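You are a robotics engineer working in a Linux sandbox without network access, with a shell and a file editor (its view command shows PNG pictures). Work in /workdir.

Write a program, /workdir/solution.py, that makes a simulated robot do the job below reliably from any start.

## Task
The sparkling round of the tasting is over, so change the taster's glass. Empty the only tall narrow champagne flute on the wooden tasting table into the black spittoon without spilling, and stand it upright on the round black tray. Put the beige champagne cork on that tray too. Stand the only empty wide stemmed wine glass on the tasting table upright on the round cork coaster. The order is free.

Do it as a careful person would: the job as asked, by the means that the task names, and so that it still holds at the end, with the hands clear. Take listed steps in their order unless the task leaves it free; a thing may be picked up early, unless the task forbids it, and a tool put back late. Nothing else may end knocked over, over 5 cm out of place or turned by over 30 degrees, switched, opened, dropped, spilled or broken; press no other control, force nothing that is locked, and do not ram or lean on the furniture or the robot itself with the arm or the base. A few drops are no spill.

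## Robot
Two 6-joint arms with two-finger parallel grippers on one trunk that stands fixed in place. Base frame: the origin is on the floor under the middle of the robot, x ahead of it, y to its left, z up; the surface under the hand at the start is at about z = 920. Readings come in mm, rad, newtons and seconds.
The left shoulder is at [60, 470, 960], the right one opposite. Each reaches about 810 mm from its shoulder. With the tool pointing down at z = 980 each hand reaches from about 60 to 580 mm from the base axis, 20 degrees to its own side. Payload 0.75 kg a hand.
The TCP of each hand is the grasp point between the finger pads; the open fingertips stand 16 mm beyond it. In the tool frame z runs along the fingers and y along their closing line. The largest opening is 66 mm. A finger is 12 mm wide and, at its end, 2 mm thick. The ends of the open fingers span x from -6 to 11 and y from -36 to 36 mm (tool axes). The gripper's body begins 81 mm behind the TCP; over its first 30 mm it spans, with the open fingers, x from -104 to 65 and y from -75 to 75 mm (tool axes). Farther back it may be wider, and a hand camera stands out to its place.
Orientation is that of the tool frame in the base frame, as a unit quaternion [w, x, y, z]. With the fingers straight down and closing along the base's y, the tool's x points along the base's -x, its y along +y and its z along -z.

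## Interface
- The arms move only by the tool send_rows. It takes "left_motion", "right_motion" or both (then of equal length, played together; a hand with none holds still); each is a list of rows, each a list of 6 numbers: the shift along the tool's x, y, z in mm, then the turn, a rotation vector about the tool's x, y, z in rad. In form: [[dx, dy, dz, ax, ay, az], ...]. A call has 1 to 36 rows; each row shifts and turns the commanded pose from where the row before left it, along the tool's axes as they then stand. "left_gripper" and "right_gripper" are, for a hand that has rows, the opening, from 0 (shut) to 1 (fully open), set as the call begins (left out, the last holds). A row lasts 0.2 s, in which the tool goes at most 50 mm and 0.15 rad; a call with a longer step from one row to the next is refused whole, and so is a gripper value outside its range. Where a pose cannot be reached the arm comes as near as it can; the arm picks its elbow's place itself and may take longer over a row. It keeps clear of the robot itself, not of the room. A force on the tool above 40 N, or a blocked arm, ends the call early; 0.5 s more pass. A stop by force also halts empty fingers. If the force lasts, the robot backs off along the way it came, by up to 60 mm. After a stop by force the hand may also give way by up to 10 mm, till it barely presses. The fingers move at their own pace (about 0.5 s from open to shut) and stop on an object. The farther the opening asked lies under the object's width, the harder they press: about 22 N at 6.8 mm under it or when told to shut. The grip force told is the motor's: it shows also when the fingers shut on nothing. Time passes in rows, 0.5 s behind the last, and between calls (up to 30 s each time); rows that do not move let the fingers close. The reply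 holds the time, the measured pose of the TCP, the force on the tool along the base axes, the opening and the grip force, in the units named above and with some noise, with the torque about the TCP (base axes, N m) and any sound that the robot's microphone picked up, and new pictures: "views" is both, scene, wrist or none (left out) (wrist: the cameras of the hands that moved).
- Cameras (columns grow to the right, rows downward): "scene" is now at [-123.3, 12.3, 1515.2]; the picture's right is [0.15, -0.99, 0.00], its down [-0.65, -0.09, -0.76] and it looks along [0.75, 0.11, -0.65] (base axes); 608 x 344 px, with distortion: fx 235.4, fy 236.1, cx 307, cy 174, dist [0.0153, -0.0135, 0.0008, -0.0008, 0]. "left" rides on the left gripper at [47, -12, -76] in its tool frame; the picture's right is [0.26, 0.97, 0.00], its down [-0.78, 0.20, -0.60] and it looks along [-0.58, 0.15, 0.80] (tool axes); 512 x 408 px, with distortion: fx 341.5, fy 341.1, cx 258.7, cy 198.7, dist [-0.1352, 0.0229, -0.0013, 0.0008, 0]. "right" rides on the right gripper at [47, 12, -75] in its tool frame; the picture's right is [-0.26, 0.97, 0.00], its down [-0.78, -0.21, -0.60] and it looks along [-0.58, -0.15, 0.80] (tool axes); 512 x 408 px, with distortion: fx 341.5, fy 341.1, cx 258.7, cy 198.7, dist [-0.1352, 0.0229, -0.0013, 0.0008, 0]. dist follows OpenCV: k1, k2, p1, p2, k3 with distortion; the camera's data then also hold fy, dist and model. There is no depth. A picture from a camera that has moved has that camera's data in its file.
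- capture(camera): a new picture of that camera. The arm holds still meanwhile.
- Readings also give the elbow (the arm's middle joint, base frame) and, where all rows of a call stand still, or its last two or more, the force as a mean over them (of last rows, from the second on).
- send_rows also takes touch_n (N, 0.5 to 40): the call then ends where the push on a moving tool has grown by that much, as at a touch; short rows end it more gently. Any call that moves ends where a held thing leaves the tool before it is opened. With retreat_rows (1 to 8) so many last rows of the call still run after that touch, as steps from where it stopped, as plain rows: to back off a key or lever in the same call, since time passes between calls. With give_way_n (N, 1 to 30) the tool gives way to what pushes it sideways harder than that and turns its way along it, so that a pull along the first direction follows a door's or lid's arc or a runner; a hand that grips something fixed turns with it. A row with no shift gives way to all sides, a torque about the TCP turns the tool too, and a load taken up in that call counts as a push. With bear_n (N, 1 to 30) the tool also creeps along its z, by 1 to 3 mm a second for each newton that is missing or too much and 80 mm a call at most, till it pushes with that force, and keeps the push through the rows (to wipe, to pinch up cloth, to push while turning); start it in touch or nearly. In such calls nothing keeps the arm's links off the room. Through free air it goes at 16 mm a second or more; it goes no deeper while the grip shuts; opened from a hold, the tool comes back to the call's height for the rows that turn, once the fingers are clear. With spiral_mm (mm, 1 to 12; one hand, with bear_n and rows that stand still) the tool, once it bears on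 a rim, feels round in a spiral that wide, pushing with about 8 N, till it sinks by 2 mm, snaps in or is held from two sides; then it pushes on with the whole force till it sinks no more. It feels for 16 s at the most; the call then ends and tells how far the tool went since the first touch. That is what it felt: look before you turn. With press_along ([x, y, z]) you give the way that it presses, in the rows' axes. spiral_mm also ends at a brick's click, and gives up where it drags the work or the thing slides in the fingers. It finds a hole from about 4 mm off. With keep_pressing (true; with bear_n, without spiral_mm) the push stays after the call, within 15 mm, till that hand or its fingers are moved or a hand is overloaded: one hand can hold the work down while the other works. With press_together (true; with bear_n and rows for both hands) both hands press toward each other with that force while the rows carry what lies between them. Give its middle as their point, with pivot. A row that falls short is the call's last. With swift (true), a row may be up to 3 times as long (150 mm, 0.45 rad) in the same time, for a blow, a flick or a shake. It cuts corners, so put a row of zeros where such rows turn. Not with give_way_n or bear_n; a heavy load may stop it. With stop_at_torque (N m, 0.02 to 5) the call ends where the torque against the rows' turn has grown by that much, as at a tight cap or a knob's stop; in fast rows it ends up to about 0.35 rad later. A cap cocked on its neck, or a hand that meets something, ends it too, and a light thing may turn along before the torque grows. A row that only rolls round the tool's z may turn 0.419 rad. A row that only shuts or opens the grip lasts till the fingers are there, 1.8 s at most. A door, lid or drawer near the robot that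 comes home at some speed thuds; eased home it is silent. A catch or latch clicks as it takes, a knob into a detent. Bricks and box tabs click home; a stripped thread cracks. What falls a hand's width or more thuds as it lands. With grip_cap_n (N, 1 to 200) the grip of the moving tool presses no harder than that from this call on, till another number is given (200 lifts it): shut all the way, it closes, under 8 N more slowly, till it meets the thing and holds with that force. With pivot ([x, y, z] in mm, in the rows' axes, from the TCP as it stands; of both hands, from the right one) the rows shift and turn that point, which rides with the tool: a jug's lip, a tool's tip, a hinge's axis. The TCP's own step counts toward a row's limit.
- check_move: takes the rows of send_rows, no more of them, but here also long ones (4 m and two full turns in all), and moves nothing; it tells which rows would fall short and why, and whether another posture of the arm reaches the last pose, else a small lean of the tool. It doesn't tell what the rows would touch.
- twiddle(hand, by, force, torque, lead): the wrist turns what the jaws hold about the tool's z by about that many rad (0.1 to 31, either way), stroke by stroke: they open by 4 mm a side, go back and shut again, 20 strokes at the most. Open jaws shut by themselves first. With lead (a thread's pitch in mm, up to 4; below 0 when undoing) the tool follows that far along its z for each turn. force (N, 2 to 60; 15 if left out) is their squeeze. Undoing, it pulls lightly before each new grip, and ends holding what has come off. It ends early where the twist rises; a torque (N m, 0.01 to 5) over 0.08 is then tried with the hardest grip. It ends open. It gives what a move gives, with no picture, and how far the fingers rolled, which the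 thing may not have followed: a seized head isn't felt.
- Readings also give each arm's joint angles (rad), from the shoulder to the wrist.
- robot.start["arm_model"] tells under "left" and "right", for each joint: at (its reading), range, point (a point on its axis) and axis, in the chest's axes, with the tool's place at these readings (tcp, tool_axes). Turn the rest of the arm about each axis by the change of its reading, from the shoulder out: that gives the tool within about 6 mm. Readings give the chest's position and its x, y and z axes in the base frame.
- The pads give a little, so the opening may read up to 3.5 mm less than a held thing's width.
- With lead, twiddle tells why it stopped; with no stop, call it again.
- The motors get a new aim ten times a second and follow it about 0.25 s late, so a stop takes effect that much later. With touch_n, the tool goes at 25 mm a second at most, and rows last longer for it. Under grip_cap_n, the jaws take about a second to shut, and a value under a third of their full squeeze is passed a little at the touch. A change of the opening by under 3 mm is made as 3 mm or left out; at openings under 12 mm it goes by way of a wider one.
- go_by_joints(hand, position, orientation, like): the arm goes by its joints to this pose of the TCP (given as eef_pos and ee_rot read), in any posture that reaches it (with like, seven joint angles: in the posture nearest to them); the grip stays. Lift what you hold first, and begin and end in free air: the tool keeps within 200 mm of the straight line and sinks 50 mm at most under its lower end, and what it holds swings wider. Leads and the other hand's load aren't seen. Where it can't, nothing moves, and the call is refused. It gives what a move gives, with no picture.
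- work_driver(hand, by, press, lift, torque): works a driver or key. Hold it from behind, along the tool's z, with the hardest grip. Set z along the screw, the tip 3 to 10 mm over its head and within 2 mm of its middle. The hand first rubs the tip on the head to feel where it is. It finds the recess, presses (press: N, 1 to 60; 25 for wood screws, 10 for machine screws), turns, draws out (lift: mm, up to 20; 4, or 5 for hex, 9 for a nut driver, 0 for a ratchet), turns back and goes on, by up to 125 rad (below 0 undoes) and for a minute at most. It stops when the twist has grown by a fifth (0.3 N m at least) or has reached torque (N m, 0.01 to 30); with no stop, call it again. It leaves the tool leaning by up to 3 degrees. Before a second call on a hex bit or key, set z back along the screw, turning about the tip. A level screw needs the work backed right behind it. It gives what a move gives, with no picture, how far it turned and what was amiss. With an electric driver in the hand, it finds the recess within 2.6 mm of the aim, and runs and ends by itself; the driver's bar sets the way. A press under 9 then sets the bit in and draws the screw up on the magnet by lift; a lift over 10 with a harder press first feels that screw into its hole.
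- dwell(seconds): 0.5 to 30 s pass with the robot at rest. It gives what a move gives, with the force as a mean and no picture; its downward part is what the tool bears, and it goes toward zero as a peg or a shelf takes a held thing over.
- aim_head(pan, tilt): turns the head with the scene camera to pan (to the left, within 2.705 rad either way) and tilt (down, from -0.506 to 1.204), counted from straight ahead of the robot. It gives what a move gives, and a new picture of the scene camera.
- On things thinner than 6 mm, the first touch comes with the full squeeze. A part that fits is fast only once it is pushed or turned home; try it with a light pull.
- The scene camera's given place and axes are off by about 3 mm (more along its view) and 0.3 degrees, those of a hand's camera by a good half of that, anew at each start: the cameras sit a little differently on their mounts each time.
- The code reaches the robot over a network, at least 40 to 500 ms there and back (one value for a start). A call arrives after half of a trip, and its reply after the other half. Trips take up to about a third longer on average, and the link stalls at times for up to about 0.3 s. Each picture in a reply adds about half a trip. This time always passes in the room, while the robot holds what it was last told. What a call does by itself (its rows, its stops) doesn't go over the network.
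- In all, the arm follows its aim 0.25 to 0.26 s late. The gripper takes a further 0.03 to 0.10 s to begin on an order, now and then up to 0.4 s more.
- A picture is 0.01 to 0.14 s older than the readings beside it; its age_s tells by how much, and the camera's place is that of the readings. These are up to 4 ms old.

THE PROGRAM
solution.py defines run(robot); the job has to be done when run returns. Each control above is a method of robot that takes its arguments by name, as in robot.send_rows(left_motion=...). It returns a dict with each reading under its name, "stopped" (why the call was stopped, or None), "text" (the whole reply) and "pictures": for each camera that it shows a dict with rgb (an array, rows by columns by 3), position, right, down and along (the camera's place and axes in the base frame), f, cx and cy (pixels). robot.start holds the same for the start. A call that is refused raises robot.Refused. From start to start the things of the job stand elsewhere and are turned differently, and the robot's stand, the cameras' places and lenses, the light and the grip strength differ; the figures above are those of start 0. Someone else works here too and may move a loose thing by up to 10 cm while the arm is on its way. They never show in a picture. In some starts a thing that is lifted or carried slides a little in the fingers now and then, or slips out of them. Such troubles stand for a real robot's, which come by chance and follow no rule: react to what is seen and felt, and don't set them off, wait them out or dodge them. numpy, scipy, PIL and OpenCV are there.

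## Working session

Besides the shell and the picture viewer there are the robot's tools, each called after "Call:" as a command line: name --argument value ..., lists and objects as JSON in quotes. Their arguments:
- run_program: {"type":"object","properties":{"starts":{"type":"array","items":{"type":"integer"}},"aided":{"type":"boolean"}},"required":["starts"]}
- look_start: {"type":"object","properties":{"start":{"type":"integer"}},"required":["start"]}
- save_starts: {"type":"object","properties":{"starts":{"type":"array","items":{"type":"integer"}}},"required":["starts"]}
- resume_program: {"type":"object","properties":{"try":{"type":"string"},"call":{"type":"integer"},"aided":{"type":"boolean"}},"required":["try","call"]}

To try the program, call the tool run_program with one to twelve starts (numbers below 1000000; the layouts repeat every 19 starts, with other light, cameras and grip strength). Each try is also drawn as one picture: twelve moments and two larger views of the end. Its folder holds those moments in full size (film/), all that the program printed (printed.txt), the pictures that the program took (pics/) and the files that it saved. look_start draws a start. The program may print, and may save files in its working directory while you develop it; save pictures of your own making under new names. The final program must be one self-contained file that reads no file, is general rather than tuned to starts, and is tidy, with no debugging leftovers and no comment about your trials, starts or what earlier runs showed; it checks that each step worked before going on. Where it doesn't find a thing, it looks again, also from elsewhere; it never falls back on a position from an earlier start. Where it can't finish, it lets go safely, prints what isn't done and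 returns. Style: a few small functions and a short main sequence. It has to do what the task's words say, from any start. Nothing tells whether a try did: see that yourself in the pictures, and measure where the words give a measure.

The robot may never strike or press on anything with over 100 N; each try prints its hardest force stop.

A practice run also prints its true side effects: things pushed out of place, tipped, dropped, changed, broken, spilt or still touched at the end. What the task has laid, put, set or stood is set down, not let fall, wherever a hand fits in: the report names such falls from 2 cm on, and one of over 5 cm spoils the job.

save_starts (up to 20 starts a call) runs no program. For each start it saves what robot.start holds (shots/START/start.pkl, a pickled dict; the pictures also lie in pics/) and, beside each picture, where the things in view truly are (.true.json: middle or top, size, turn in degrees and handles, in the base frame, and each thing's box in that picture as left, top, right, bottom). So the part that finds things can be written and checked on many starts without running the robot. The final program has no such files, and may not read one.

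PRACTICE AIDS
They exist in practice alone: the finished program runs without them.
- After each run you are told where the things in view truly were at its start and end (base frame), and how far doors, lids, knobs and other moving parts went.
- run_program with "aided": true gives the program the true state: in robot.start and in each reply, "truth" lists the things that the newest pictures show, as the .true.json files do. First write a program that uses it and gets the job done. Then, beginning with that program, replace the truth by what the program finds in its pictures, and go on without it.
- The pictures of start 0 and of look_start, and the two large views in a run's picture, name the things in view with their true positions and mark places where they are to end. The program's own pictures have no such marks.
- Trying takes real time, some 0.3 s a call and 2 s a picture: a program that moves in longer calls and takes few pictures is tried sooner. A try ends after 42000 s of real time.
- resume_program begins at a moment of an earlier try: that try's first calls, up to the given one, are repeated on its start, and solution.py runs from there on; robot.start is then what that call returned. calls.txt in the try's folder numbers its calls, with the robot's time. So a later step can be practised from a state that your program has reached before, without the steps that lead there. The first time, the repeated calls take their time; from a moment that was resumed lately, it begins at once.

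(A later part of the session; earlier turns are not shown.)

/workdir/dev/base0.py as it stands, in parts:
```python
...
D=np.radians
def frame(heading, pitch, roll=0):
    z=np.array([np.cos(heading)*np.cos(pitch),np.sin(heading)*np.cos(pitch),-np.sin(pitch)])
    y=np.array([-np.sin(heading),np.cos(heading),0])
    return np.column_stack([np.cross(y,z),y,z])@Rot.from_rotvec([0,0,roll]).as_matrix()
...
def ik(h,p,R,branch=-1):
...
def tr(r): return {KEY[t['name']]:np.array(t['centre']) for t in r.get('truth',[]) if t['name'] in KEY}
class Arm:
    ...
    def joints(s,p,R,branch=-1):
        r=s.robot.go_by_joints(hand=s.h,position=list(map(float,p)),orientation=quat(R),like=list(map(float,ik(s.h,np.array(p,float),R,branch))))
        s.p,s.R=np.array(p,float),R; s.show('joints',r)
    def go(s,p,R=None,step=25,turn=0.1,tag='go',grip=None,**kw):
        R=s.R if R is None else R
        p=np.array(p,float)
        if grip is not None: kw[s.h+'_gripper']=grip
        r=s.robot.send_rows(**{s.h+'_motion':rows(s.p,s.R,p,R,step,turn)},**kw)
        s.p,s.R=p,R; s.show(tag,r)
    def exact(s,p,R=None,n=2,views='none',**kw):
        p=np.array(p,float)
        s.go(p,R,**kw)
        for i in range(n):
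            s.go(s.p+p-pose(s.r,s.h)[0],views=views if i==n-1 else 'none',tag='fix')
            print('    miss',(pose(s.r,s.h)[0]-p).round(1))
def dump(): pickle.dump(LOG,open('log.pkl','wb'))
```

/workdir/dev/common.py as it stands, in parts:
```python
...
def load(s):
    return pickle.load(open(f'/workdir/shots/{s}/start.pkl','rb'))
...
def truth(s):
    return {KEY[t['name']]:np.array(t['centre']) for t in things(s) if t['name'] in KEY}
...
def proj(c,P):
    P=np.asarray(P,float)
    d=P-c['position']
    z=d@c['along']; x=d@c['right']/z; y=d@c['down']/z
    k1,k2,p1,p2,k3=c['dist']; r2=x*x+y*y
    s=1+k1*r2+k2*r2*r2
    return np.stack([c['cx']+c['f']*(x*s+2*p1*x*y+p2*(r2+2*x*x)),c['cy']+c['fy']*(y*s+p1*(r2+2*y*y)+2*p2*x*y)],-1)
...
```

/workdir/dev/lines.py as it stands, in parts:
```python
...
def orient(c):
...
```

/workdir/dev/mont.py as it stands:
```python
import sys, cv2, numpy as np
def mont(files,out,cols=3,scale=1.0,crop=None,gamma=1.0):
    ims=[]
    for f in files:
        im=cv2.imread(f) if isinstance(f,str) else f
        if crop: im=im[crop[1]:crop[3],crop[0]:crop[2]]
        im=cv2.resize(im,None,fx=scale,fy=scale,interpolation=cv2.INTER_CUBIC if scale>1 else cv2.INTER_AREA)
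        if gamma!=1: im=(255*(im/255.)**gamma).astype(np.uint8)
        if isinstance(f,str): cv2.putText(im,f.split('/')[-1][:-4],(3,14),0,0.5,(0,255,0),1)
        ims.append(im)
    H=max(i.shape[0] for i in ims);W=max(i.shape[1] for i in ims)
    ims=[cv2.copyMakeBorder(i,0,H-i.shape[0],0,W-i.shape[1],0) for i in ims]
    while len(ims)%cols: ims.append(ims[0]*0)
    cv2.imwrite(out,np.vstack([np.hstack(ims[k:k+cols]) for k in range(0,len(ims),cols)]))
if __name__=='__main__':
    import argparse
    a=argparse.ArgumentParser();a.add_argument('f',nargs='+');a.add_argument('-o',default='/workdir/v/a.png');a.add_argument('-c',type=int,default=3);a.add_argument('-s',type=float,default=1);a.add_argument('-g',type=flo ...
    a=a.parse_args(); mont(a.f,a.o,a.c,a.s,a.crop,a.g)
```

View /workdir/v/a.png

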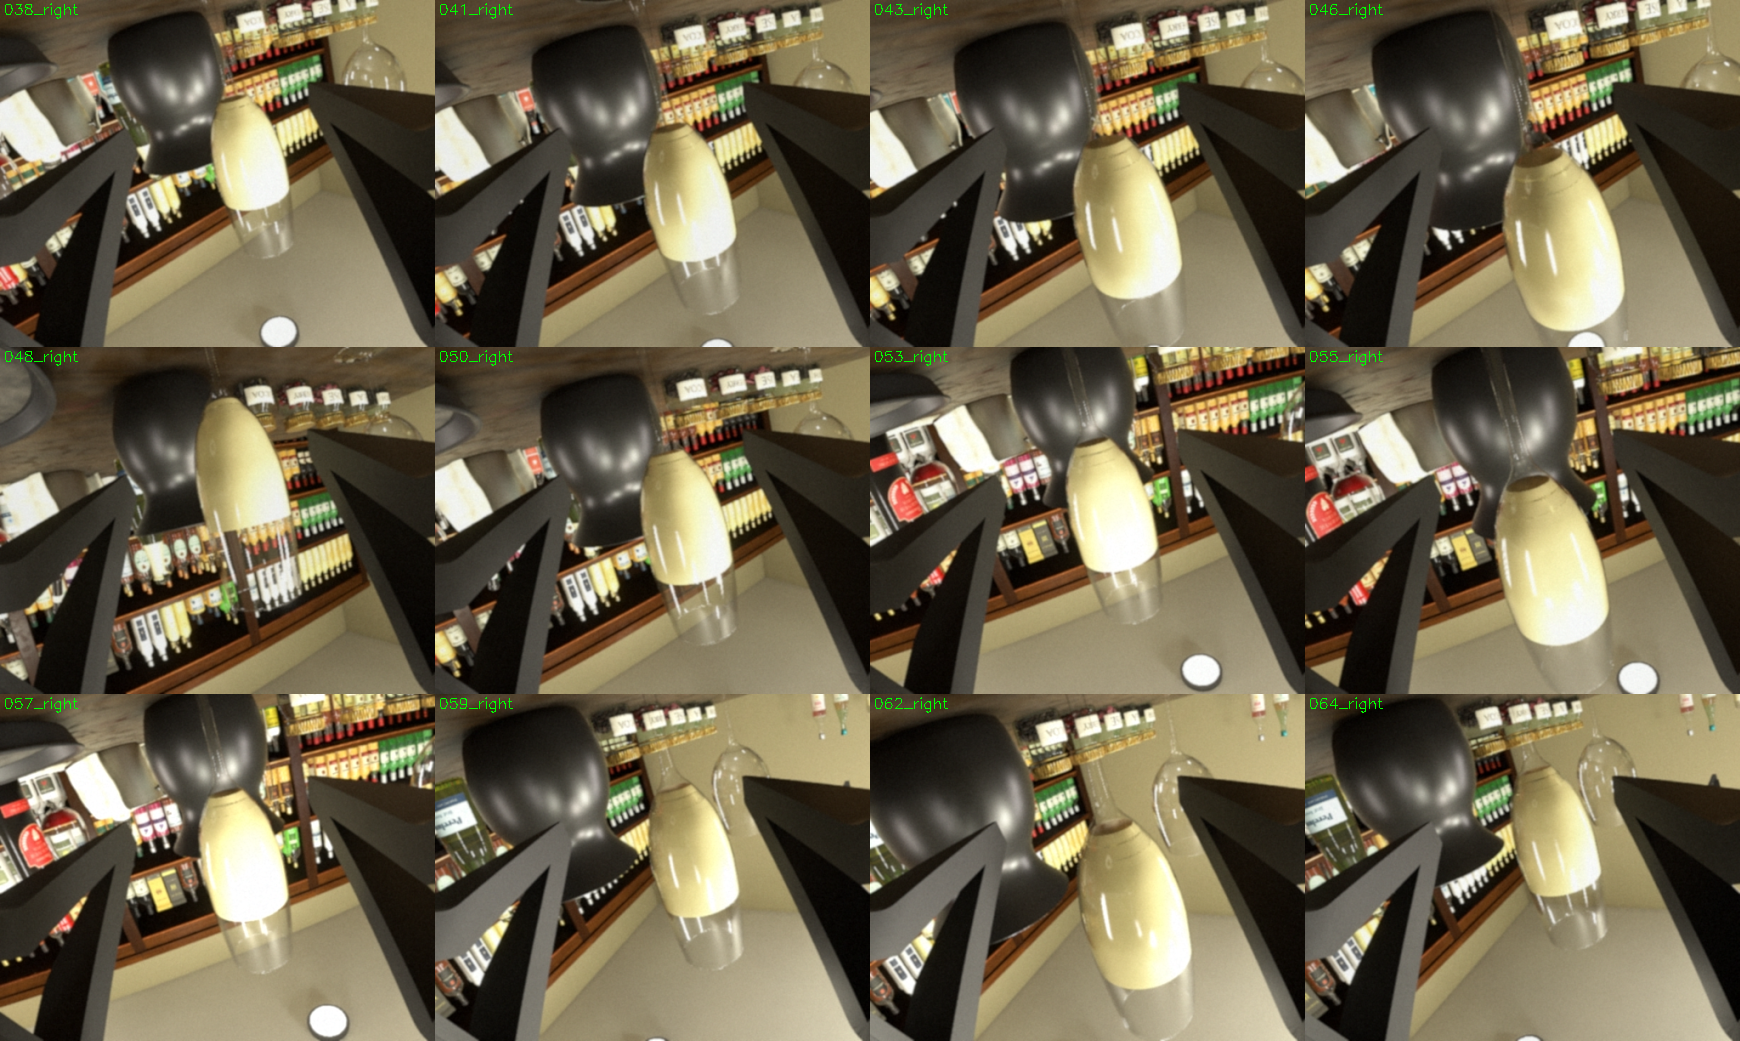

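```bash
cd /workdir; cat >> dev/common.py <<'E'
def logpics(run):
    out=[]
    for tag,h,cp,cR,r in pickle.load(open(f'/workdir/runs/{run}/log.pkl','rb')):
        if h in r['pictures']: out.append((tag,h,r))
    return out
def pose(r,h): return np.array(r[h+'_eef_pos']), Rot.from_quat(np.roll(r[h+'_ee_rot'],-1)).as_matrix()
def fixcam(c,r,h,w,lever=200):
    p,R=pose(r,h); W=p-lever*R[:,2]; E=Rot.from_rotvec(w).as_matrix(); c=dict(c)
    c['position']=W+E@(c['position']-W)
    for k in('right','down','along'): c[k]=E@c[k]
    return c
def rectify(c,xy,half=50,z0=900,z1=1160,s=3):
    d=np.r_[xy[:2]-c['position'][:2],0];d/=np.linalg.norm(d);side=np.array([d[1],-d[0],0])
    u,z=np.meshgrid(np.arange(-half,half,1/s),np.arange(z1,z0,-1/s))
    P=np.r_[xy[:2],0]+u[...,None]*side+z[...,None]*np.array([0,0,1.])
    uv=proj(c,P).astype(np.float32)
    im=cv2.remap(c['rgb'][:,:,::-1],uv[...,0],uv[...,1],cv2.INTER_CUBIC)
    im=(255*(im/255.)**.7).astype(np.uint8)
    for zz in range(920,z1,20):
        y=int((z1-zz)*s);cv2.line(im,(0,y),(12,y),(0,255,0));cv2.putText(im,str(zz-920),(12,y+4),0,.35,(0,255,0))
        cv2.line(im,(half*s-4,y),(half*s+4,y),(0,0,255));cv2.line(im,(half*s,y-4),(half*s,y+4),(0,0,255))
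    return im
E
cat > /tmp/o.py <<'E'
import sys; sys.path.insert(0,'/workdir/dev')
from common import *
from lines import orient
from mont import mont
for s in (9,18):
  T=truth(s); ims={'left':[],'right':[]}
  for tag,h,r in logpics(f'003_start{s}'):
    c=r['pictures'][h]; w,sd,_=orient(c)
    p,R=pose(r,h)
    print(s,h,np.array(r[h+'_joint angles']),'w',np.degrees(w),'tool',np.degrees(R.T@w),np.degrees(sd))
    ims[h].append(rectify(fixcam(c,r,h,w),T['glass' if h=='left' else 'flute'],s=2.5 and 3,z0=940,z1=1170))
  for h in ims: mont([ims[h][i] for i in (0,1,2,3,4,6,7,9,10,12)],f'/workdir/v/{h}{s}.png',5)
E
python3 /tmp/o.py
```

```text
9 left [ 0.8  -0.12  0.    2.48  0.   -0.55 -0.01] w [ 3.31 -2.44 -1.8 ] tool [0.83 0.68 4.36] [0.11 0.15 0.24]
9 left [ 0.81  0.    0.    2.33  0.02 -0.49 -0.02] w [ 3.22 -2.93 -1.68] tool [0.44 0.25 4.64] [0.11 0.16 0.22]
9 left [ 0.81  0.09  0.    2.22  0.01 -0.46 -0.01] w [ 3.06 -2.86 -1.65] tool [0.46 0.2  4.47] [0.11 0.15 0.19]
9 left [ 0.8   0.17  0.    2.14  0.01 -0.52 -0.01] w [ 3.55 -2.07 -2.21] tool [1.28 1.1  4.35] [0.11 0.12 0.22]
9 left [ 0.8  -0.18  0.    2.05 -0.02  0.27  0.02] w [ 3.25 -2.35 -2.3 ] tool [-0.18  0.69  4.57] [0.09 0.15 0.19]
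9 left [ 0.8  -0.1   0.    2.3  -0.01 -0.27  0.  ] w [ 3.24 -2.98 -1.88] tool [0.21 0.25 4.77] [0.1  0.14 0.22]
9 left [ 1.15  0.07  0.    2.25  1.08 -0.8  -0.74] w [ 3.71 -2.07 -1.8 ] tool [ 0.8  -0.27  4.54] [0.08 0.11 0.12]
9 left [ 1.05  0.2   0.    2.1   0.97 -0.72 -0.69] w [ 3.92 -3.   -1.92] tool [ 0.78 -0.98  5.14] [0.08 0.17 0.16]
9 left [ 1.15  0.06  0.    2.25  1.1  -0.78 -0.78] w [ 3.75 -2.58 -1.79] tool [ 0.64 -0.73  4.79] [0.08 0.09 0.14]
9 left [ 0.4   0.11  0.    2.18 -1.23 -0.89  0.82] w [ 1.67 -2.77 -1.12] tool [0.4  0.71 3.32] [0.13 0.11 0.26]
9 left [ 0.5   0.23  0.    2.05 -1.14 -0.81  0.8 ] w [ 2.46 -2.69 -2.  ] tool [1.2  1.47 3.7 ] [0.13 0.1  0.24]
9 left [ 0.37  0.06  0.    2.19 -1.3  -0.89  0.91] w [ 1.28 -2.79 -0.34] tool [-0.39  0.33  3.04] [0.12 0.14 0.25]
9 left [ 0.8  -0.1   0.    2.4  -0.   -0.48  0.  ] w [ 3.13 -2.52 -1.52] tool [0.5  0.51 4.23] [0.1  0.17 0.22]
9 right [ 0.67 -0.53  0.    2.83 -0.01 -0.5   0.01] w [ 0.24  0.74 -0.57] tool [0.41 0.43 0.76] [0.08 0.28 0.1 ]
9 right [ 0.67 -0.35  0.    2.69 -0.02 -0.5   0.02] w [ 0.02 -0.82 -0.33] tool [ 0.45 -0.65 -0.39] [0.13 0.3  0.27]
9 right [ 0.67 -0.24  0.    2.59  0.   -0.5  -0.  ] w [ 0.09 -3.4  -0.17] tool [ 0.74 -2.72 -1.92] [0.11 0.1  0.19]
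9 right [ 0.67 -0.13  0.    2.54  0.01 -0.6  -0.01] w [-0.24  0.92  0.3 ] tool [-0.38  0.87  0.3 ] [0.1 0.3 0.2]
9 right [ 0.67 -0.57  0.    2.37  0.01  0.33 -0.01] w [-0.21  0.84 -0.59] tool [0.32 0.79 0.61] [0.11 0.22 0.21]
9 right [ 0.67 -0.49  0.    2.64 -0.02 -0.21  0.02] w [-0.31  0.85  0.16] tool [-0.25  0.86  0.22] [0.08 0.2  0.09]
9 right [ 1.2  -0.24  0.    2.59  1.21 -0.93 -0.75] w [0.32 0.9  0.56] tool [-0.68  0.75  0.45] [0.07 0.14 0.11]
9 right [ 1.03 -0.09  0.    2.49  1.01 -0.85 -0.63] w [0.14 2.06 1.09] tool [-1.25  1.9   0.54] [0.08 0.13 0.09]
9 right [ 1.2  -0.24  0.    2.6   1.22 -0.93 -0.77] w [0.46 0.93 0.38] tool [-0.55  0.73  0.62] [0.07 0.14 0.14]
9 right [ 0.07 -0.16  0.    2.52 -1.35 -1.04  0.79] w [-0.05  0.94 -0.71] tool [0.52 0.46 0.96] [0.11 0.2  0.14]
9 right [ 0.25 -0.04  0.    2.44 -1.17 -0.94  0.71] w [-0.08  0.7  -1.12] tool [0.96 0.38 0.82] [0.12 0.23 0.16]
9 right [ 0.03 -0.22  0.    2.52 -1.41 -1.06  0.87] w [-0.1   3.   -0.87] tool [0.3  1.41 2.77] [0.11 0.13 0.18]
9 right [ 0.68 -0.48  0.    2.75  0.01 -0.46 -0.01] w [-0.04  0.97  0.19] tool [-0.31  0.78  0.51] [0.09 0.29 0.1 ]
18 left [ 0.77 -0.25  0.    2.62 -0.02 -0.57  0.01] w [ 1.25  0.89 -0.6 ] tool [0.54 1.51 0.38] [0.1  0.14 0.23]
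18 left [ 0.78 -0.12  0.    2.47  0.02 -0.5  -0.01] w [ 1.25  0.68 -0.47] tool [0.33 1.36 0.53] [0.11 0.12 0.24]
18 left [ 0.78 -0.03  0.    2.36  0.02 -0.48 -0.01] w [ 1.18  0.02 -0.21] tool [-0.03  0.84  0.85] [0.1  0.08 0.16]
18 left [ 0.78  0.06  0.    2.29  0.01 -0.55 -0.01] w [ 1.37  1.02 -0.66] tool [0.59 1.69 0.4 ] [0.1  0.09 0.21]
18 left [ 0.77 -0.32  0.    2.18  0.03  0.26 -0.04] w [ 1.73  0.34 -0.73] tool [0.09 1.45 1.23] [0.1  0.19 0.2 ]
18 left [ 0.78 -0.23  0.    2.44  0.04 -0.28 -0.03] w [ 1.18  0.18 -0.09] tool [-0.17  0.95  0.71] [0.13 0.18 0.26]
18 left [ 1.17 -0.04  0.    2.38  1.09 -0.84 -0.72] w [ 0.23  1.22 -1.64] tool [1.67 1.19 0.07] [0.08 0.24 0.16]
18 left [ 1.06  0.09  0.    2.25  0.96 -0.78 -0.65] w [ 0.42 -2.12 -1.69] tool [ 1.36 -1.76  1.6 ] [0.09 0.14 0.18]
18 left [ 1.18 -0.05  0.    2.39  1.12 -0.84 -0.75] w [ 0.21 -2.32 -1.69] tool [ 1.33 -2.07  1.5 ] [0.08 0.15 0.14]
18 left [ 0.32  0.01  0.    2.32 -1.25 -0.94  0.79] w [1.1  0.25 1.32] tool [-1.33  1.1  -0.15] [0.1  0.11 0.2 ]
18 left [ 0.44  0.13  0.    2.2  -1.13 -0.85  0.74] w [1.45 0.25 0.6 ] tool [-0.65  1.44  0.14] [0.15 0.1  0.23]
18 left [ 0.28 -0.04  0.    2.33 -1.32 -0.95  0.87] w [1.08 0.04 1.46] tool [-1.53  0.99 -0.01] [0.12 0.11 0.24]
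18 left [ 0.78 -0.23  0.    2.54  0.01 -0.5  -0.  ] w [ 1.25  0.63 -0.49] tool [0.37 1.32 0.56] [0.11 0.17 0.24]
18 right [ 0.73 -0.27  0.    2.63 -0.02 -0.56  0.01] w [-1.49 -0.91  3.6 ] tool [-3.1   0.33 -2.5 ] [0.11 0.25 0.21]
18 right [ 0.74 -0.13  0.    2.49  0.02 -0.52 -0.01] w [-1.83 -2.15  3.85] tool [-2.94 -0.37 -3.74] [0.11 0.24 0.24]
18 right [ 0.74 -0.04  0.    2.38  0.01 -0.49 -0.01] w [-1.84 -2.16  3.54] tool [-2.64 -0.36 -3.66] [0.09 0.23 0.12]
18 right [ 0.74  0.05  0.    2.31 -0.   -0.56 -0.  ] w [-1.88 -2.5   3.83] tool [-3.02 -0.59 -3.87] [0.09 0.21 0.12]
18 right [ 0.73 -0.33  0.    2.2   0.03  0.27 -0.03] w [-2.58 -1.12  2.12] tool [-0.37  0.93 -3.38] [0.1 0.1 0.2]
18 right [ 0.74 -0.25  0.    2.45  0.01 -0.28 -0.01] w [-2.   -1.97  3.3 ] tool [-2.12 -0.11 -3.77] [0.11 0.22 0.21]
18 right [ 1.14 -0.05  0.    2.4   1.1  -0.84 -0.72] w [-0.3  -2.42  3.74] tool [-3.35 -2.17 -1.99] [0.08 0.19 0.14]
18 right [ 1.02  0.08  0.    2.27  0.98 -0.77 -0.66] w [-0.74 -1.87  4.11] tool [-3.68 -1.49 -2.28] [0.08 0.17 0.19]
18 right [ 1.15 -0.06  0.    2.4   1.13 -0.84 -0.76] w [-0.3  -1.99  3.76] tool [-3.37 -1.84 -1.87] [0.08 0.15 0.15]
18 right [ 0.27  0.    0.    2.33 -1.25 -0.95  0.79] w [-2.44  0.07  2.83] tool [-2.54  2.32 -1.47] [0.13 0.16 0.2 ]
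18 right [ 0.4   0.12  0.    2.22 -1.13 -0.86  0.74] w [-2.73 -0.43  3.57] tool [-3.12  2.4  -2.21] [0.12 0.18 0.27]
18 right [ 0.24 -0.05  0.    2.35 -1.32 -0.95  0.87] w [-2.87 -0.08  3.29] tool [-2.85  2.73 -1.88] [0.12 0.18 0.26]
18 right [ 0.74 -0.24  0.    2.55  0.01 -0.5  -0.01] w [-1.87 -2.17  3.8 ] tool [-2.99 -0.35 -3.69] [0.12 0.28 0.21]
```

View /workdir/v/left9.png

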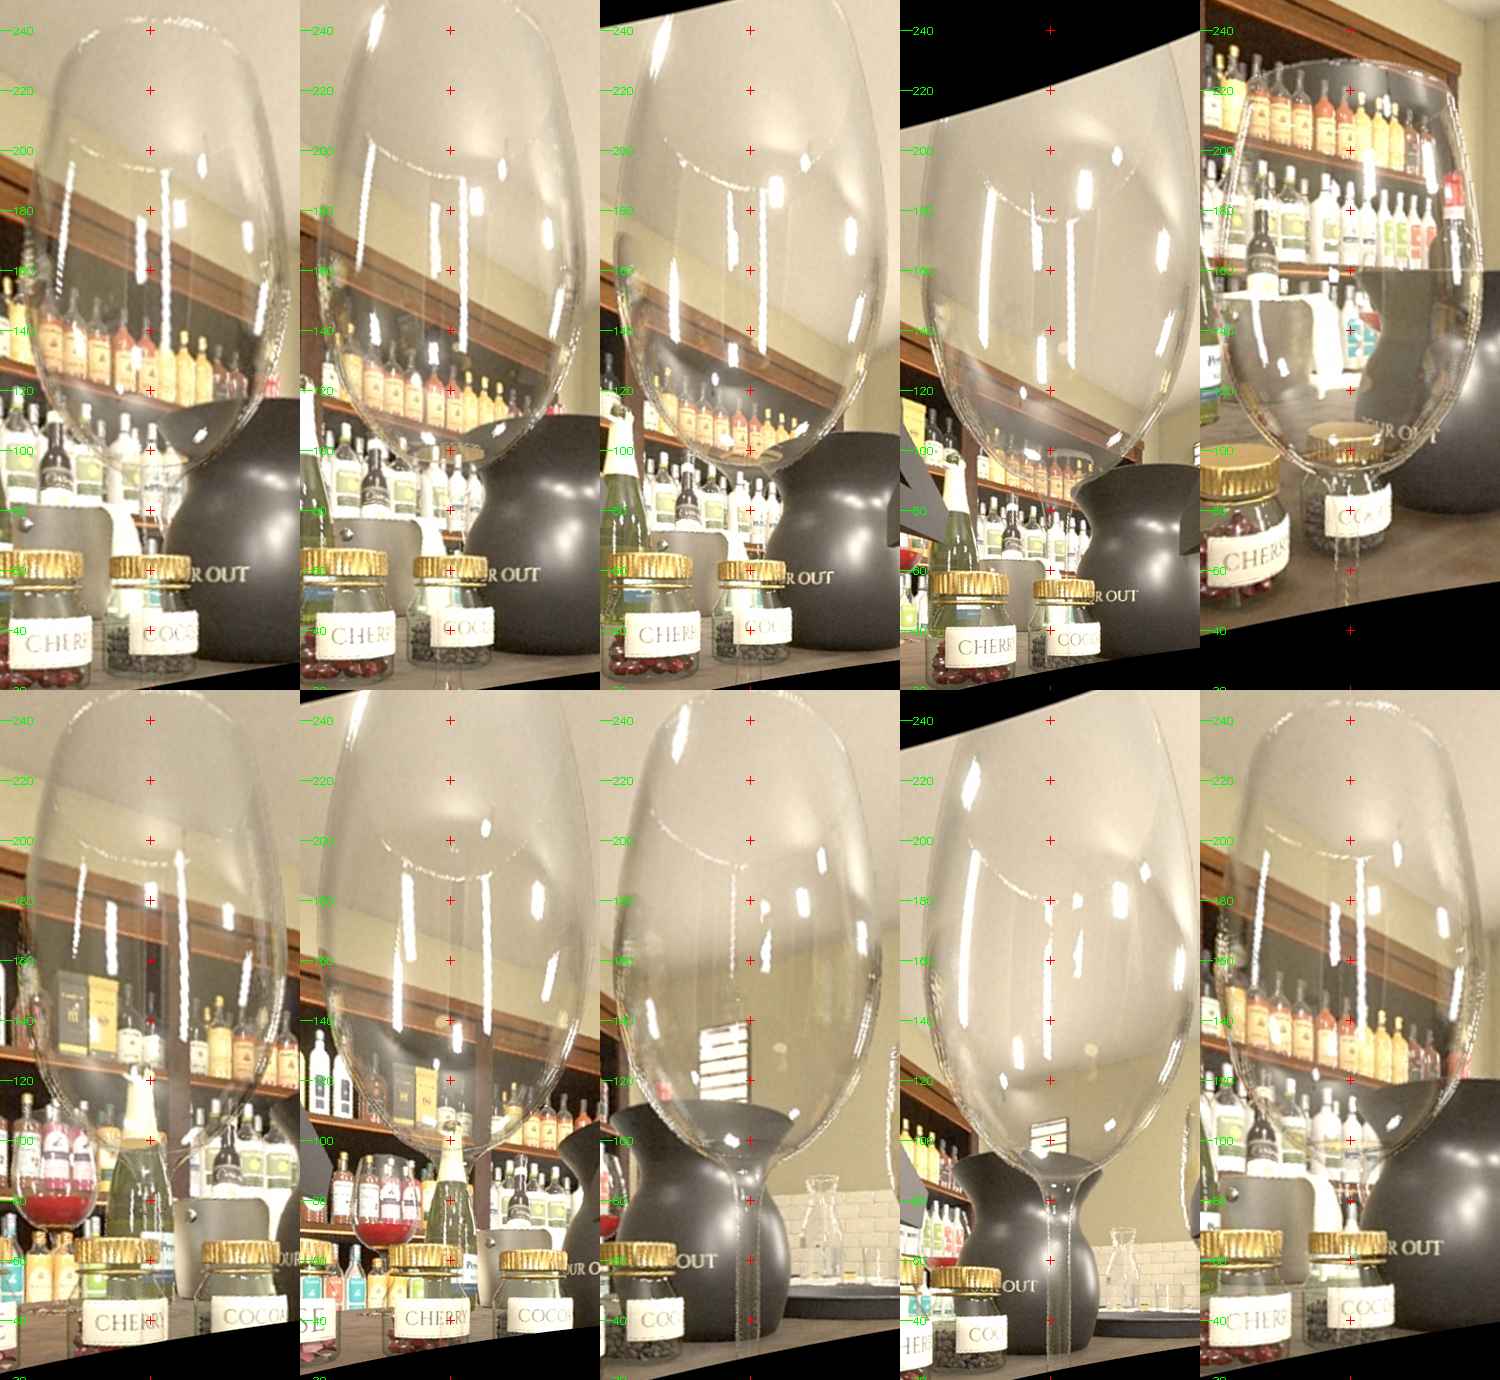

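View /workdir/v/right9.png

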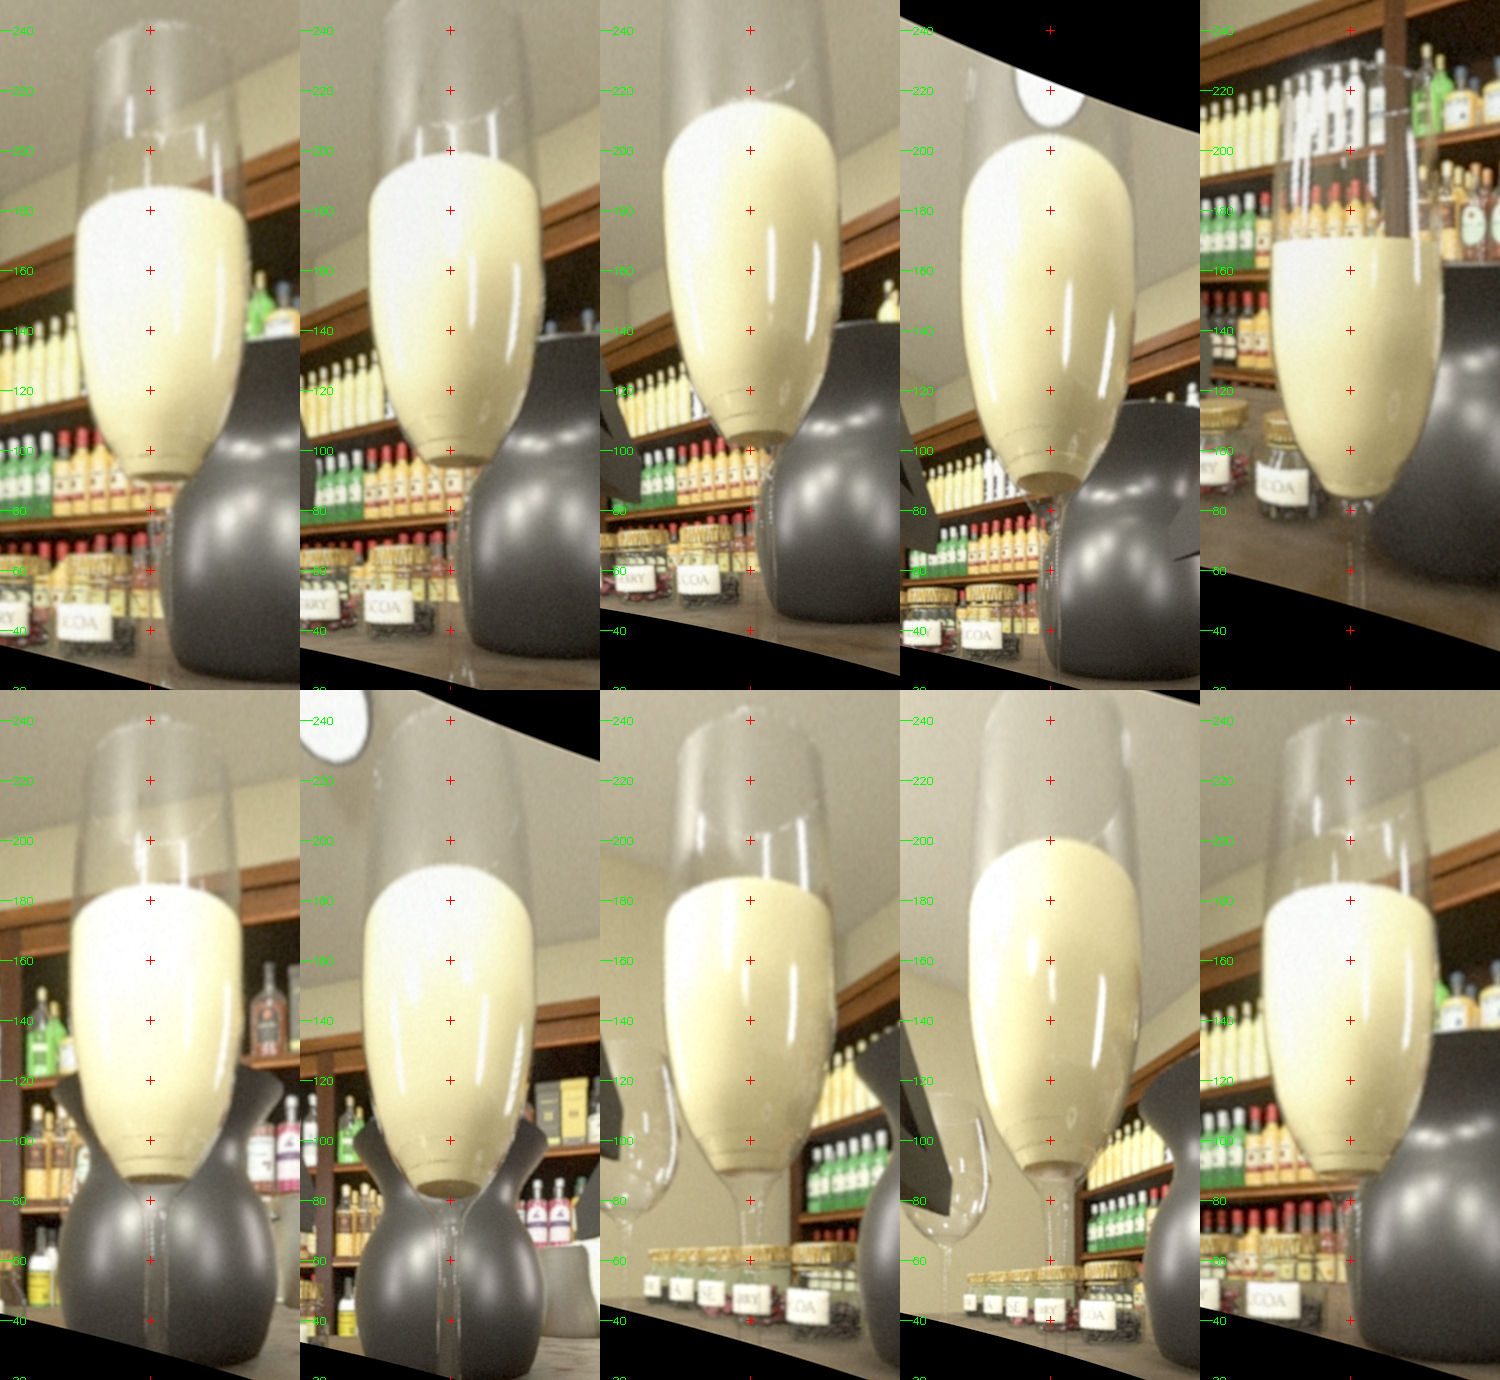

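```bash
cd /workdir; cat dev/base0.py - > solution.py <<'E'
def run(robot):
    T=tr(robot.start)
    L=Arm(robot,'left');R=Arm(robot,'right')
    for a in(L,R): a.go(a.p+[0,0,120],frame(0,D(55)))
    L.joints([450,60,1350],frame(D(-45),0),1)
    R.joints([200,-50,1340],frame(D(53),D(37),D(0)),1)
    R.go(R.p,views='both')
    L.go(L.p,frame(D(-45),0,D(90)),turn=.15,views='scene');R.go(R.p,views='wrist')
    L.go(L.p,frame(D(-45),0,D(-90)),turn=.15,views='scene');R.go(R.p,views='wrist')
    L.go(L.p,frame(D(-45),0,D(0)),turn=.15,grip=0,views='wrist');R.go(R.p,views='wrist')
    R.go(R.p+[-20,70,0],frame(D(70),D(37)),views='wrist')
    L.go(L.p,grip=1)
    R.joints([300,-470,1280],frame(0,D(55)),1)
    L.joints([300,470,1280],frame(0,D(55)),1)
    c=T['cork']
    for z,p in((150,90),(90,90),(50,90),(90,60),(50,60)):
        hd=np.arctan2(c[1]+470,c[0]-60)
        if z==150: R.joints(c+[0,0,200],frame(hd,D(p)),1)
        R.exact(c+[0,0,z],frame(hd,D(p)),n=1,views='wrist')
    c=T['tray']; hd=np.arctan2(c[1]+470,c[0]-60)
    R.go(R.p+[0,0,100])
    R.go(c+[-140,0,150],frame(hd,D(60)),views='wrist')
    R.go(c+[-140,0,110],frame(hd+.3,D(40)),views='wrist')
    dump()
E
```

```text
(no output)
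```

Call:
run_program --starts '[9]' --aided true

```text
start 9: the program crashed; ended at 5 s after 3 calls; force stops 0; side effects: none; picture: runs/004_start9/film.png
truly, at the start (base frame, mm): champagne flute middle [412.0, -190.0, 1028.0], turned 5.0 degrees; spittoon middle [579.0, -156.0, 1003.0], turned -173.0 degrees; round tray middle [536.0, -426.0, 932.0], turned -167.0 degrees; champagne cork middle [255.0, -464.0, 944.0], turned -24.0 degrees; white wine glass middle [448.0, 68.0, 1026.0], turned 26.0 degrees; coaster middle [300.0, -123.0, 923.0], turned -4.0 degrees; jar lid middle [564.0, 276.0, 981.0], turned -101.0 degrees; aroma jar middle [564.0, 276.0, 952.0], turned -101.0 degrees; jar lid middle [566.0, 198.0, 981.0], turned -92.0 degrees; right table drawer middle [464.0, -628.0, 799.0], slid to 0.0 (shut 0.0, open 340.0); dark chocolate middle [571.0, -718.0, 933.0], turned 109.0 degrees; aroma jar middle [566.0, 198.0, 952.0], turned -92.0 degrees; dark chocolate middle [559.0, -748.0, 933.0], turned -157.0 degrees
truly, at the end (base frame, mm): champagne flute middle [412.0, -190.0, 1028.0], turned 5.0 degrees; spittoon middle [579.0, -156.0, 1003.0], turned -173.0 degrees; round tray middle [536.0, -426.0, 932.0], turned -167.0 degrees; champagne cork middle [255.0, -464.0, 944.0], turned -24.0 degrees; white wine glass middle [448.0, 68.0, 1026.0], turned 26.0 degrees; coaster middle [300.0, -123.0, 923.0], turned -4.0 degrees; jar lid middle [564.0, 276.0, 981.0], turned -101.0 degrees
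truly, parts that move: right table drawer slides from 0 (shut) to 340 (open) mm: 0 at the start, 0 to 0 on the way, 0 at the end
go left 2.0 cmd [ 300.3  469.8 1278.6] err [ 3.5 -0.3 -7. ] [0.1 1.6 0. ] q [0.005, -0.525, 0.0, 1.415, -0.003, 1.669, 0.002] F [2.4, 2.5, -4.7] M [-0.08, 0.38, -0.11] w 66.0 0.1 None
go right 4.3 cmd [ 300.7 -470.  1278.7] err [ 1.8  1.3 -4.5] [-0.3  1.   0.1] q [0.012, -0.529, 0.0, 1.408, -0.009, 1.67, 0.003] F [3.7, -1.3, 1.8] M [-0.01, 0.38, 0.01] w 66.0 0.0 None
Traceback (most recent call last):
  File "solution.py", line 58, in run
    L.joints([450,60,1350],frame(D(-45),0),1)
    ~~~~~~~~^^^^^^^^^^^^^^^^^^^^^^^^^^^^^^^^^
  File "solution.py", line 39, in joints
    r=s.robot.go_by_joints(hand=s.h,position=list(map(float,p)),orientation=quat(R),like=list(map(float,ik(s.h,np.array(p,float),R,branch))))
Refused: it found no way there; nothing moved
```

```bash
cd /workdir; r=$(ls -d runs/* | tail -1); python3 dev/mont.py $(ls $r/pics/*_right.png | tail -n +2 | head -12) -c 4 -s 0.85 -g 0.7
```

```text
usage: mont.py [-h] [-o O] [-c C] [-s S] [-g G] [--crop CROP CROP CROP CROP]
               f [f ...]
mont.py: error: the following arguments are required: f
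```

View /workdir/v/a.png

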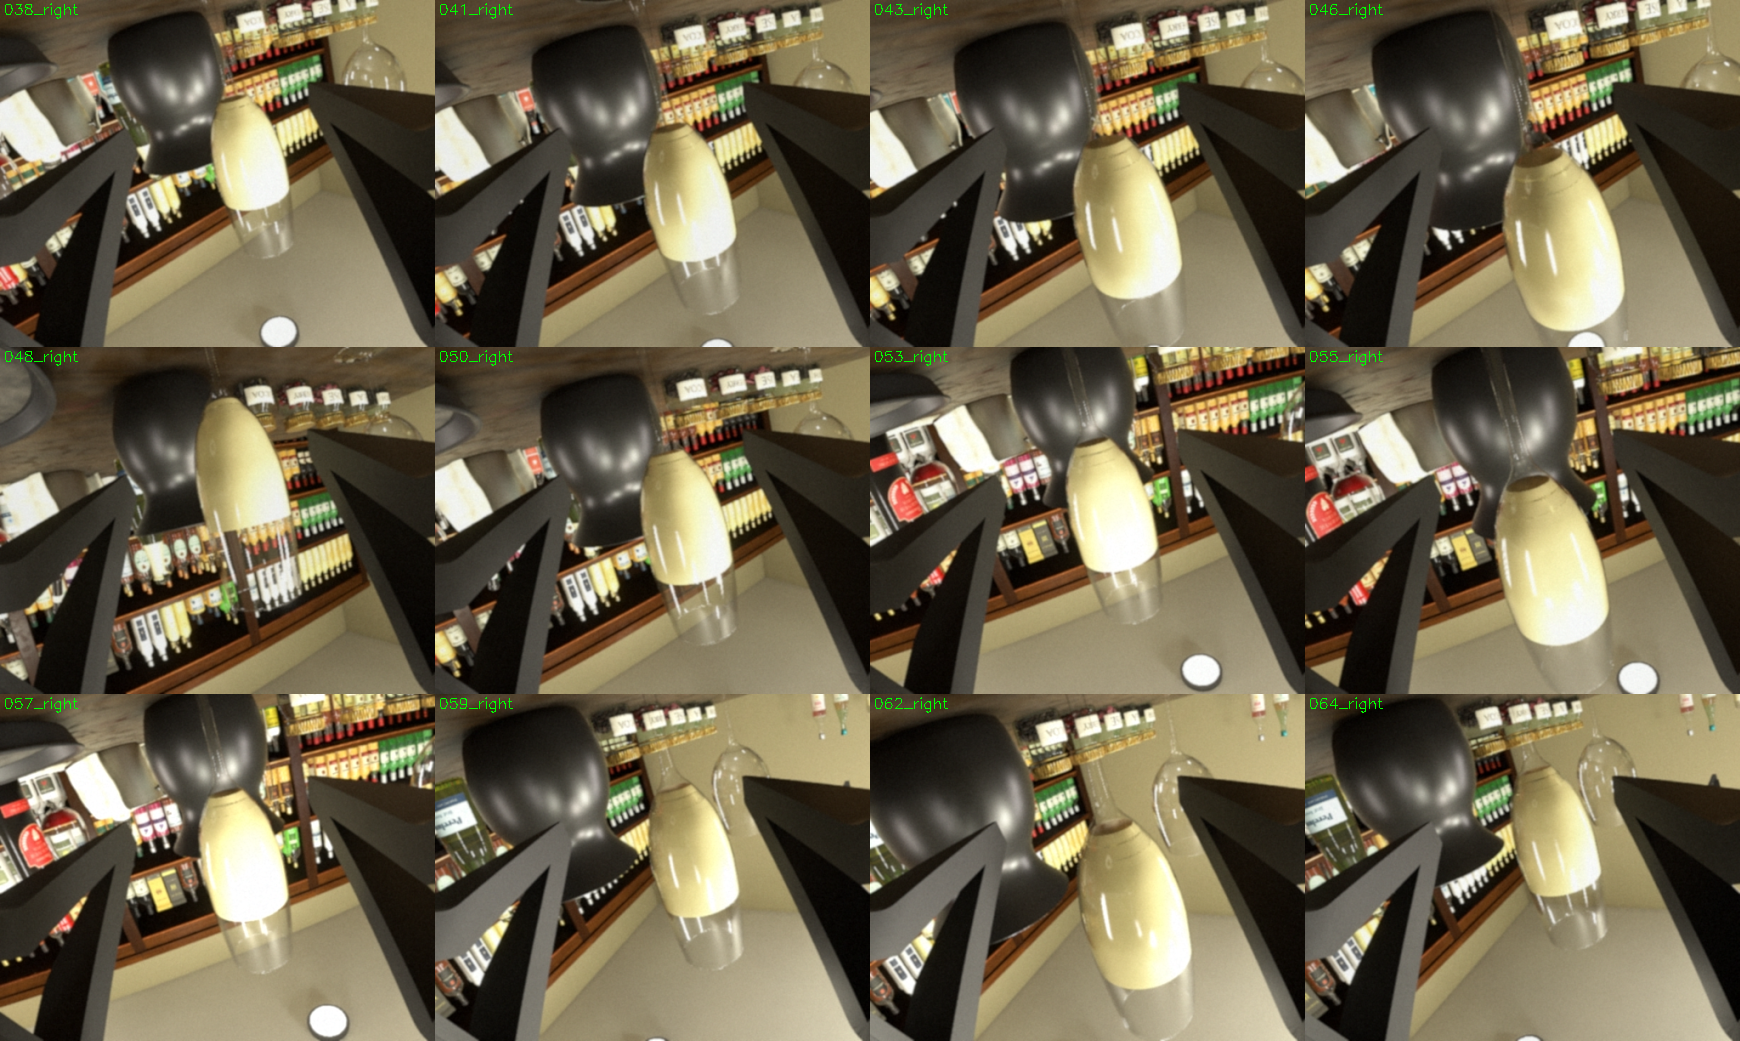

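```bash
cd /workdir; cat dev/base0.py - > solution.py <<'E'
def attempt(a,p,R,b):
    try: a.joints(p,R,b)
    except a.robot.Refused as e: print('REFUSED',a.h,p,ik(a.h,np.array(p,float),R,b),e)
def run(robot):
    T=tr(robot.start)
    L=Arm(robot,'left');R=Arm(robot,'right')
    for a in(L,R): a.go(a.p+[0,0,120],frame(0,D(55)))
    L.go([450,60,1350],frame(D(-45),0))
    R.go([260,-100,1340],frame(D(60),D(40)))
    R.go([220,-60,1340],frame(D(53),D(37),D(0)),views='both')
    L.go(L.p,frame(D(-45),0,D(90)),turn=.15,views='scene');R.go(R.p,views='wrist')
    L.go(L.p,frame(D(-45),0,D(0)),turn=.15)
    L.go(L.p,frame(D(-45),0,D(-90)),turn=.15,views='scene');R.go(R.p,views='wrist')
    L.go(L.p,frame(D(-45),0,D(0)),turn=.15,grip=0,views='wrist');R.go(R.p,views='wrist')
    R.go(R.p+[30,50,0],frame(D(70),D(37)),views='wrist')
    L.go(L.p,grip=1)
    R.go([300,-470,1280],frame(0,D(55)))
    L.go([300,470,1280],frame(0,D(55)))
    for off in (0,2,5):
        L.go([450,470,1280],frame(D(off),D(10)))
        L.go([430,470,1340],frame(D(off),D(-45)),turn=.15)
        L.go([450,470,1280],frame(D(off),D(10)),turn=.15)
    attempt(L,[450,470,1280],frame(D(30),D(10)),-1)
    attempt(L,[450,470,1280],frame(D(-30),D(10)),-1)
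    attempt(L,[400,200,1280],frame(D(-10),D(10)),-1)
    attempt(L,[300,470,1280],frame(0,D(55)),1)
    attempt(L,[450,60,1350],frame(D(-45),0),1)
    attempt(L,[300,470,1280],frame(0,D(55)),1)
    c=T['cork']
    for z,p in((150,90),(90,90),(50,90),(90,60),(50,60)):
        hd=np.arctan2(c[1]+470,c[0]-60)
        if z==150: R.go(c+[0,0,200],frame(hd,D(p)))
        R.exact(c+[0,0,z],frame(hd,D(p)),n=1,views='wrist')
    c=T['tray']; hd=np.arctan2(c[1]+470,c[0]-60)
    R.go(R.p+[0,0,100])
    R.go(c+[-140,0,150],frame(hd,D(60)),views='wrist')
    R.go(c+[-140,0,110],frame(hd+.3,D(40)),views='wrist')
    dump()
E
```

```text
(no output)
```

Call:
run_program --starts '[9]' --aided true

```text
start 9: the program ran to its end; ended at 87 s after 45 calls; force stops 0; side effects: none; picture: runs/005_start9/film.png
truly, at the start (base frame, mm): champagne flute middle [412.0, -190.0, 1028.0], turned 5.0 degrees; spittoon middle [579.0, -156.0, 1003.0], turned -173.0 degrees; round tray middle [536.0, -426.0, 932.0], turned -167.0 degrees; champagne cork middle [255.0, -464.0, 944.0], turned -24.0 degrees; white wine glass middle [448.0, 68.0, 1026.0], turned 26.0 degrees; coaster middle [300.0, -123.0, 923.0], turned -4.0 degrees; jar lid middle [564.0, 276.0, 981.0], turned -101.0 degrees; aroma jar middle [564.0, 276.0, 952.0], turned -101.0 degrees; jar lid middle [566.0, 198.0, 981.0], turned -92.0 degrees; right table drawer middle [464.0, -628.0, 799.0], slid to 0.0 (shut 0.0, open 340.0); dark chocolate middle [571.0, -718.0, 933.0], turned 109.0 degrees; aroma jar middle [566.0, 198.0, 952.0], turned -92.0 degrees; dark chocolate middle [559.0, -748.0, 933.0], turned -157.0 degrees
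truly, at the end (base frame, mm): champagne flute middle [412.0, -190.0, 1028.0], turned 5.0 degrees; spittoon middle [579.0, -156.0, 1003.0], turned -173.0 degrees; round tray middle [536.0, -426.0, 932.0], turned -167.0 degrees; champagne cork middle [255.0, -464.0, 944.0], turned -24.0 degrees; white wine glass middle [448.0, 68.0, 1026.0], turned 26.0 degrees; coaster middle [300.0, -123.0, 923.0], turned -4.0 degrees; right table drawer middle [464.0, -628.0, 799.0], slid to 0.0 (shut 0.0, open 340.0); small dish middle [580.0, -739.0, 930.0], turned -90.0 degrees; jar lid middle [562.0, -36.0, 981.0], turned -96.0 degrees; aroma jar middle [562.0, -36.0, 952.0], turned -96.0 degrees; jar lid middle [564.0, 276.0, 981.0], turned -101.0 degrees; red wine bottle middle [825.0, -497.0, 1086.0], turned -152.0 degrees
truly, parts that move: right table drawer slides from 0 (shut) to 340 (open) mm: 0 at the start, 0 to 0 on the way, 0 at the end
 [-0.1  0.6 -0. ] q [0.019, -0.525, 0.0, 1.955, -0.002, 1.724, -0.01] F [9.9, -0.4, 7.7] M [-0.09, 0.32, 0.01] w 66.0 0.0 None
fix right 72.1 cmd [ 254.2 -461.7 1095.9] err [ 0.9 -2.3 -4.7] [-0.1  0.6 -0. ] q [0.031, -0.527, 0.0, 1.958, -0.002, 1.723, 0.0] F [5.2, -2.1, -2.1] M [-0.04, -0.36, 0.02] w 66.0 0.0 None
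    miss [ 0.1  0.  -2.8]
go right 73.5 cmd [ 255. -464. 1034.] err [-0.5  0.8 -2.1] [-0.1  0.5  0.1] q [0.037, -0.539, 0.0, 2.166, -0.002, 1.525, 0.005] F [9.5, 0.6, 5.3] M [-0.08, 0.27, 0.03] w 66.0 0.0 None
fix right 74.5 cmd [ 255.5 -464.8 1036.1] err [-0.9  0.4 -5.1] [-0.1  0.5  0.2] q [0.031, -0.539, 0.0, 2.168, -0.002, 1.524, -0.002] F [2.7, 1.6, -4.6] M [-0.03, -0.37, -0.05] w 66.0 0.0 None
    miss [-0.4 -0.4 -3. ]
go right 75.7 cmd [ 255. -464.  994.] err [ 1.5 -0.5  3.2] [-0.1 -0.7  0.2] q [0.028, -0.534, 0.0, 2.278, -0.002, 1.388, -0.005] F [-0.7, -1.0, 5.6] M [-0.09, 0.29, 0.04] w 66.0 0.1 None
fix right 76.6 cmd [ 253.5 -463.5  990.8] err [ 1.5 -0.8  2.6] [-0.1 -0.5  0.1] q [0.03, -0.534, 0.0, 2.292, -0.002, 1.377, -0.002] F [1.1, -2.0, 6.4] M [-0.09, 0.35, 0.02] w 66.0 0.0 None
    miss [ 0.  -0.3 -0.6]
go right 78.7 cmd [ 255. -464. 1034.] err [-0.3 -0.5 -0.8] [-0.1  0.2 -0. ] q [0.03, -0.925, 0.0, 2.435, -0.002, 1.114, -0.002] F [6.6, 3.0, 6.5] M [-0.03, 0.29, -0.07] w 66.0 0.0 None
fix right 79.6 cmd [ 255.3 -463.5 1034.8] err [-0.7 -0.8 -1.6] [-0.1  0.1 -0.2] q [0.035, -0.927, 0.0, 2.436, -0.005, 1.112, 0.007] F [2.9, -2.5, 1.9] M [0.05, 0.3, 0.03] w 66.0 0.1 None
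    miss [-0.4 -0.3 -0.8]
go right 80.8 cmd [ 255. -464.  994.] err [ 0.7 -0.5  0.8] [-0.2 -0.5 -0. ] q [0.031, -0.929, 0.0, 2.567, -0.003, 0.972, 0.0] F [1.1, 3.4, 6.8] M [-0.08, 0.31, -0.01] w 66.0 0.0 None
fix right 81.7 cmd [ 254.3 -463.5  993.2] err [ 1.3 -1.1  0.6] [-0.2 -0.5 -0. ] q [0.031, -0.929, 0.0, 2.571, -0.003, 0.969, 0.0] F [5.5, -0.4, 5.2] M [-0.01, -0.05, 0.03] w 66.0 0.0 None
    miss [ 0.6 -0.6 -0.2]
go right 83.3 cmd [ 254.3 -463.5 1093.2] err [-3.2  0.7 -0.4] [-0.1 -0.6 -0. ] q [0.054, -0.913, 0.0, 2.234, -0.016, 1.286, 0.023] F [-6.7, 3.2, -8.7] M [-0.08, -0.26, -0.08] w 66.0 0.0 None
go right 85.2 cmd [ 396. -426. 1082.] err [-5.4 -0.7 -0.3] [ 0.   0.4 -0.5] q [0.152, -0.41, 0.0, 1.993, -0.04, 1.044, 0.079] F [-8.6, -3.3, -5.3] M [-0.11, 0.36, 0.0] w 66.0 0.1 None
go right 87.0 cmd [ 396. -426. 1042.] err [ 1.   1.4 -2. ] [-0.3  1.   0.1] q [-0.065, -0.496, 0.0, 2.34, 0.639, 0.597, -0.864] F [12.3, 0.6, 3.6] M [-0.04, 0.22, 0.2] w 66.0 0.1 None
```

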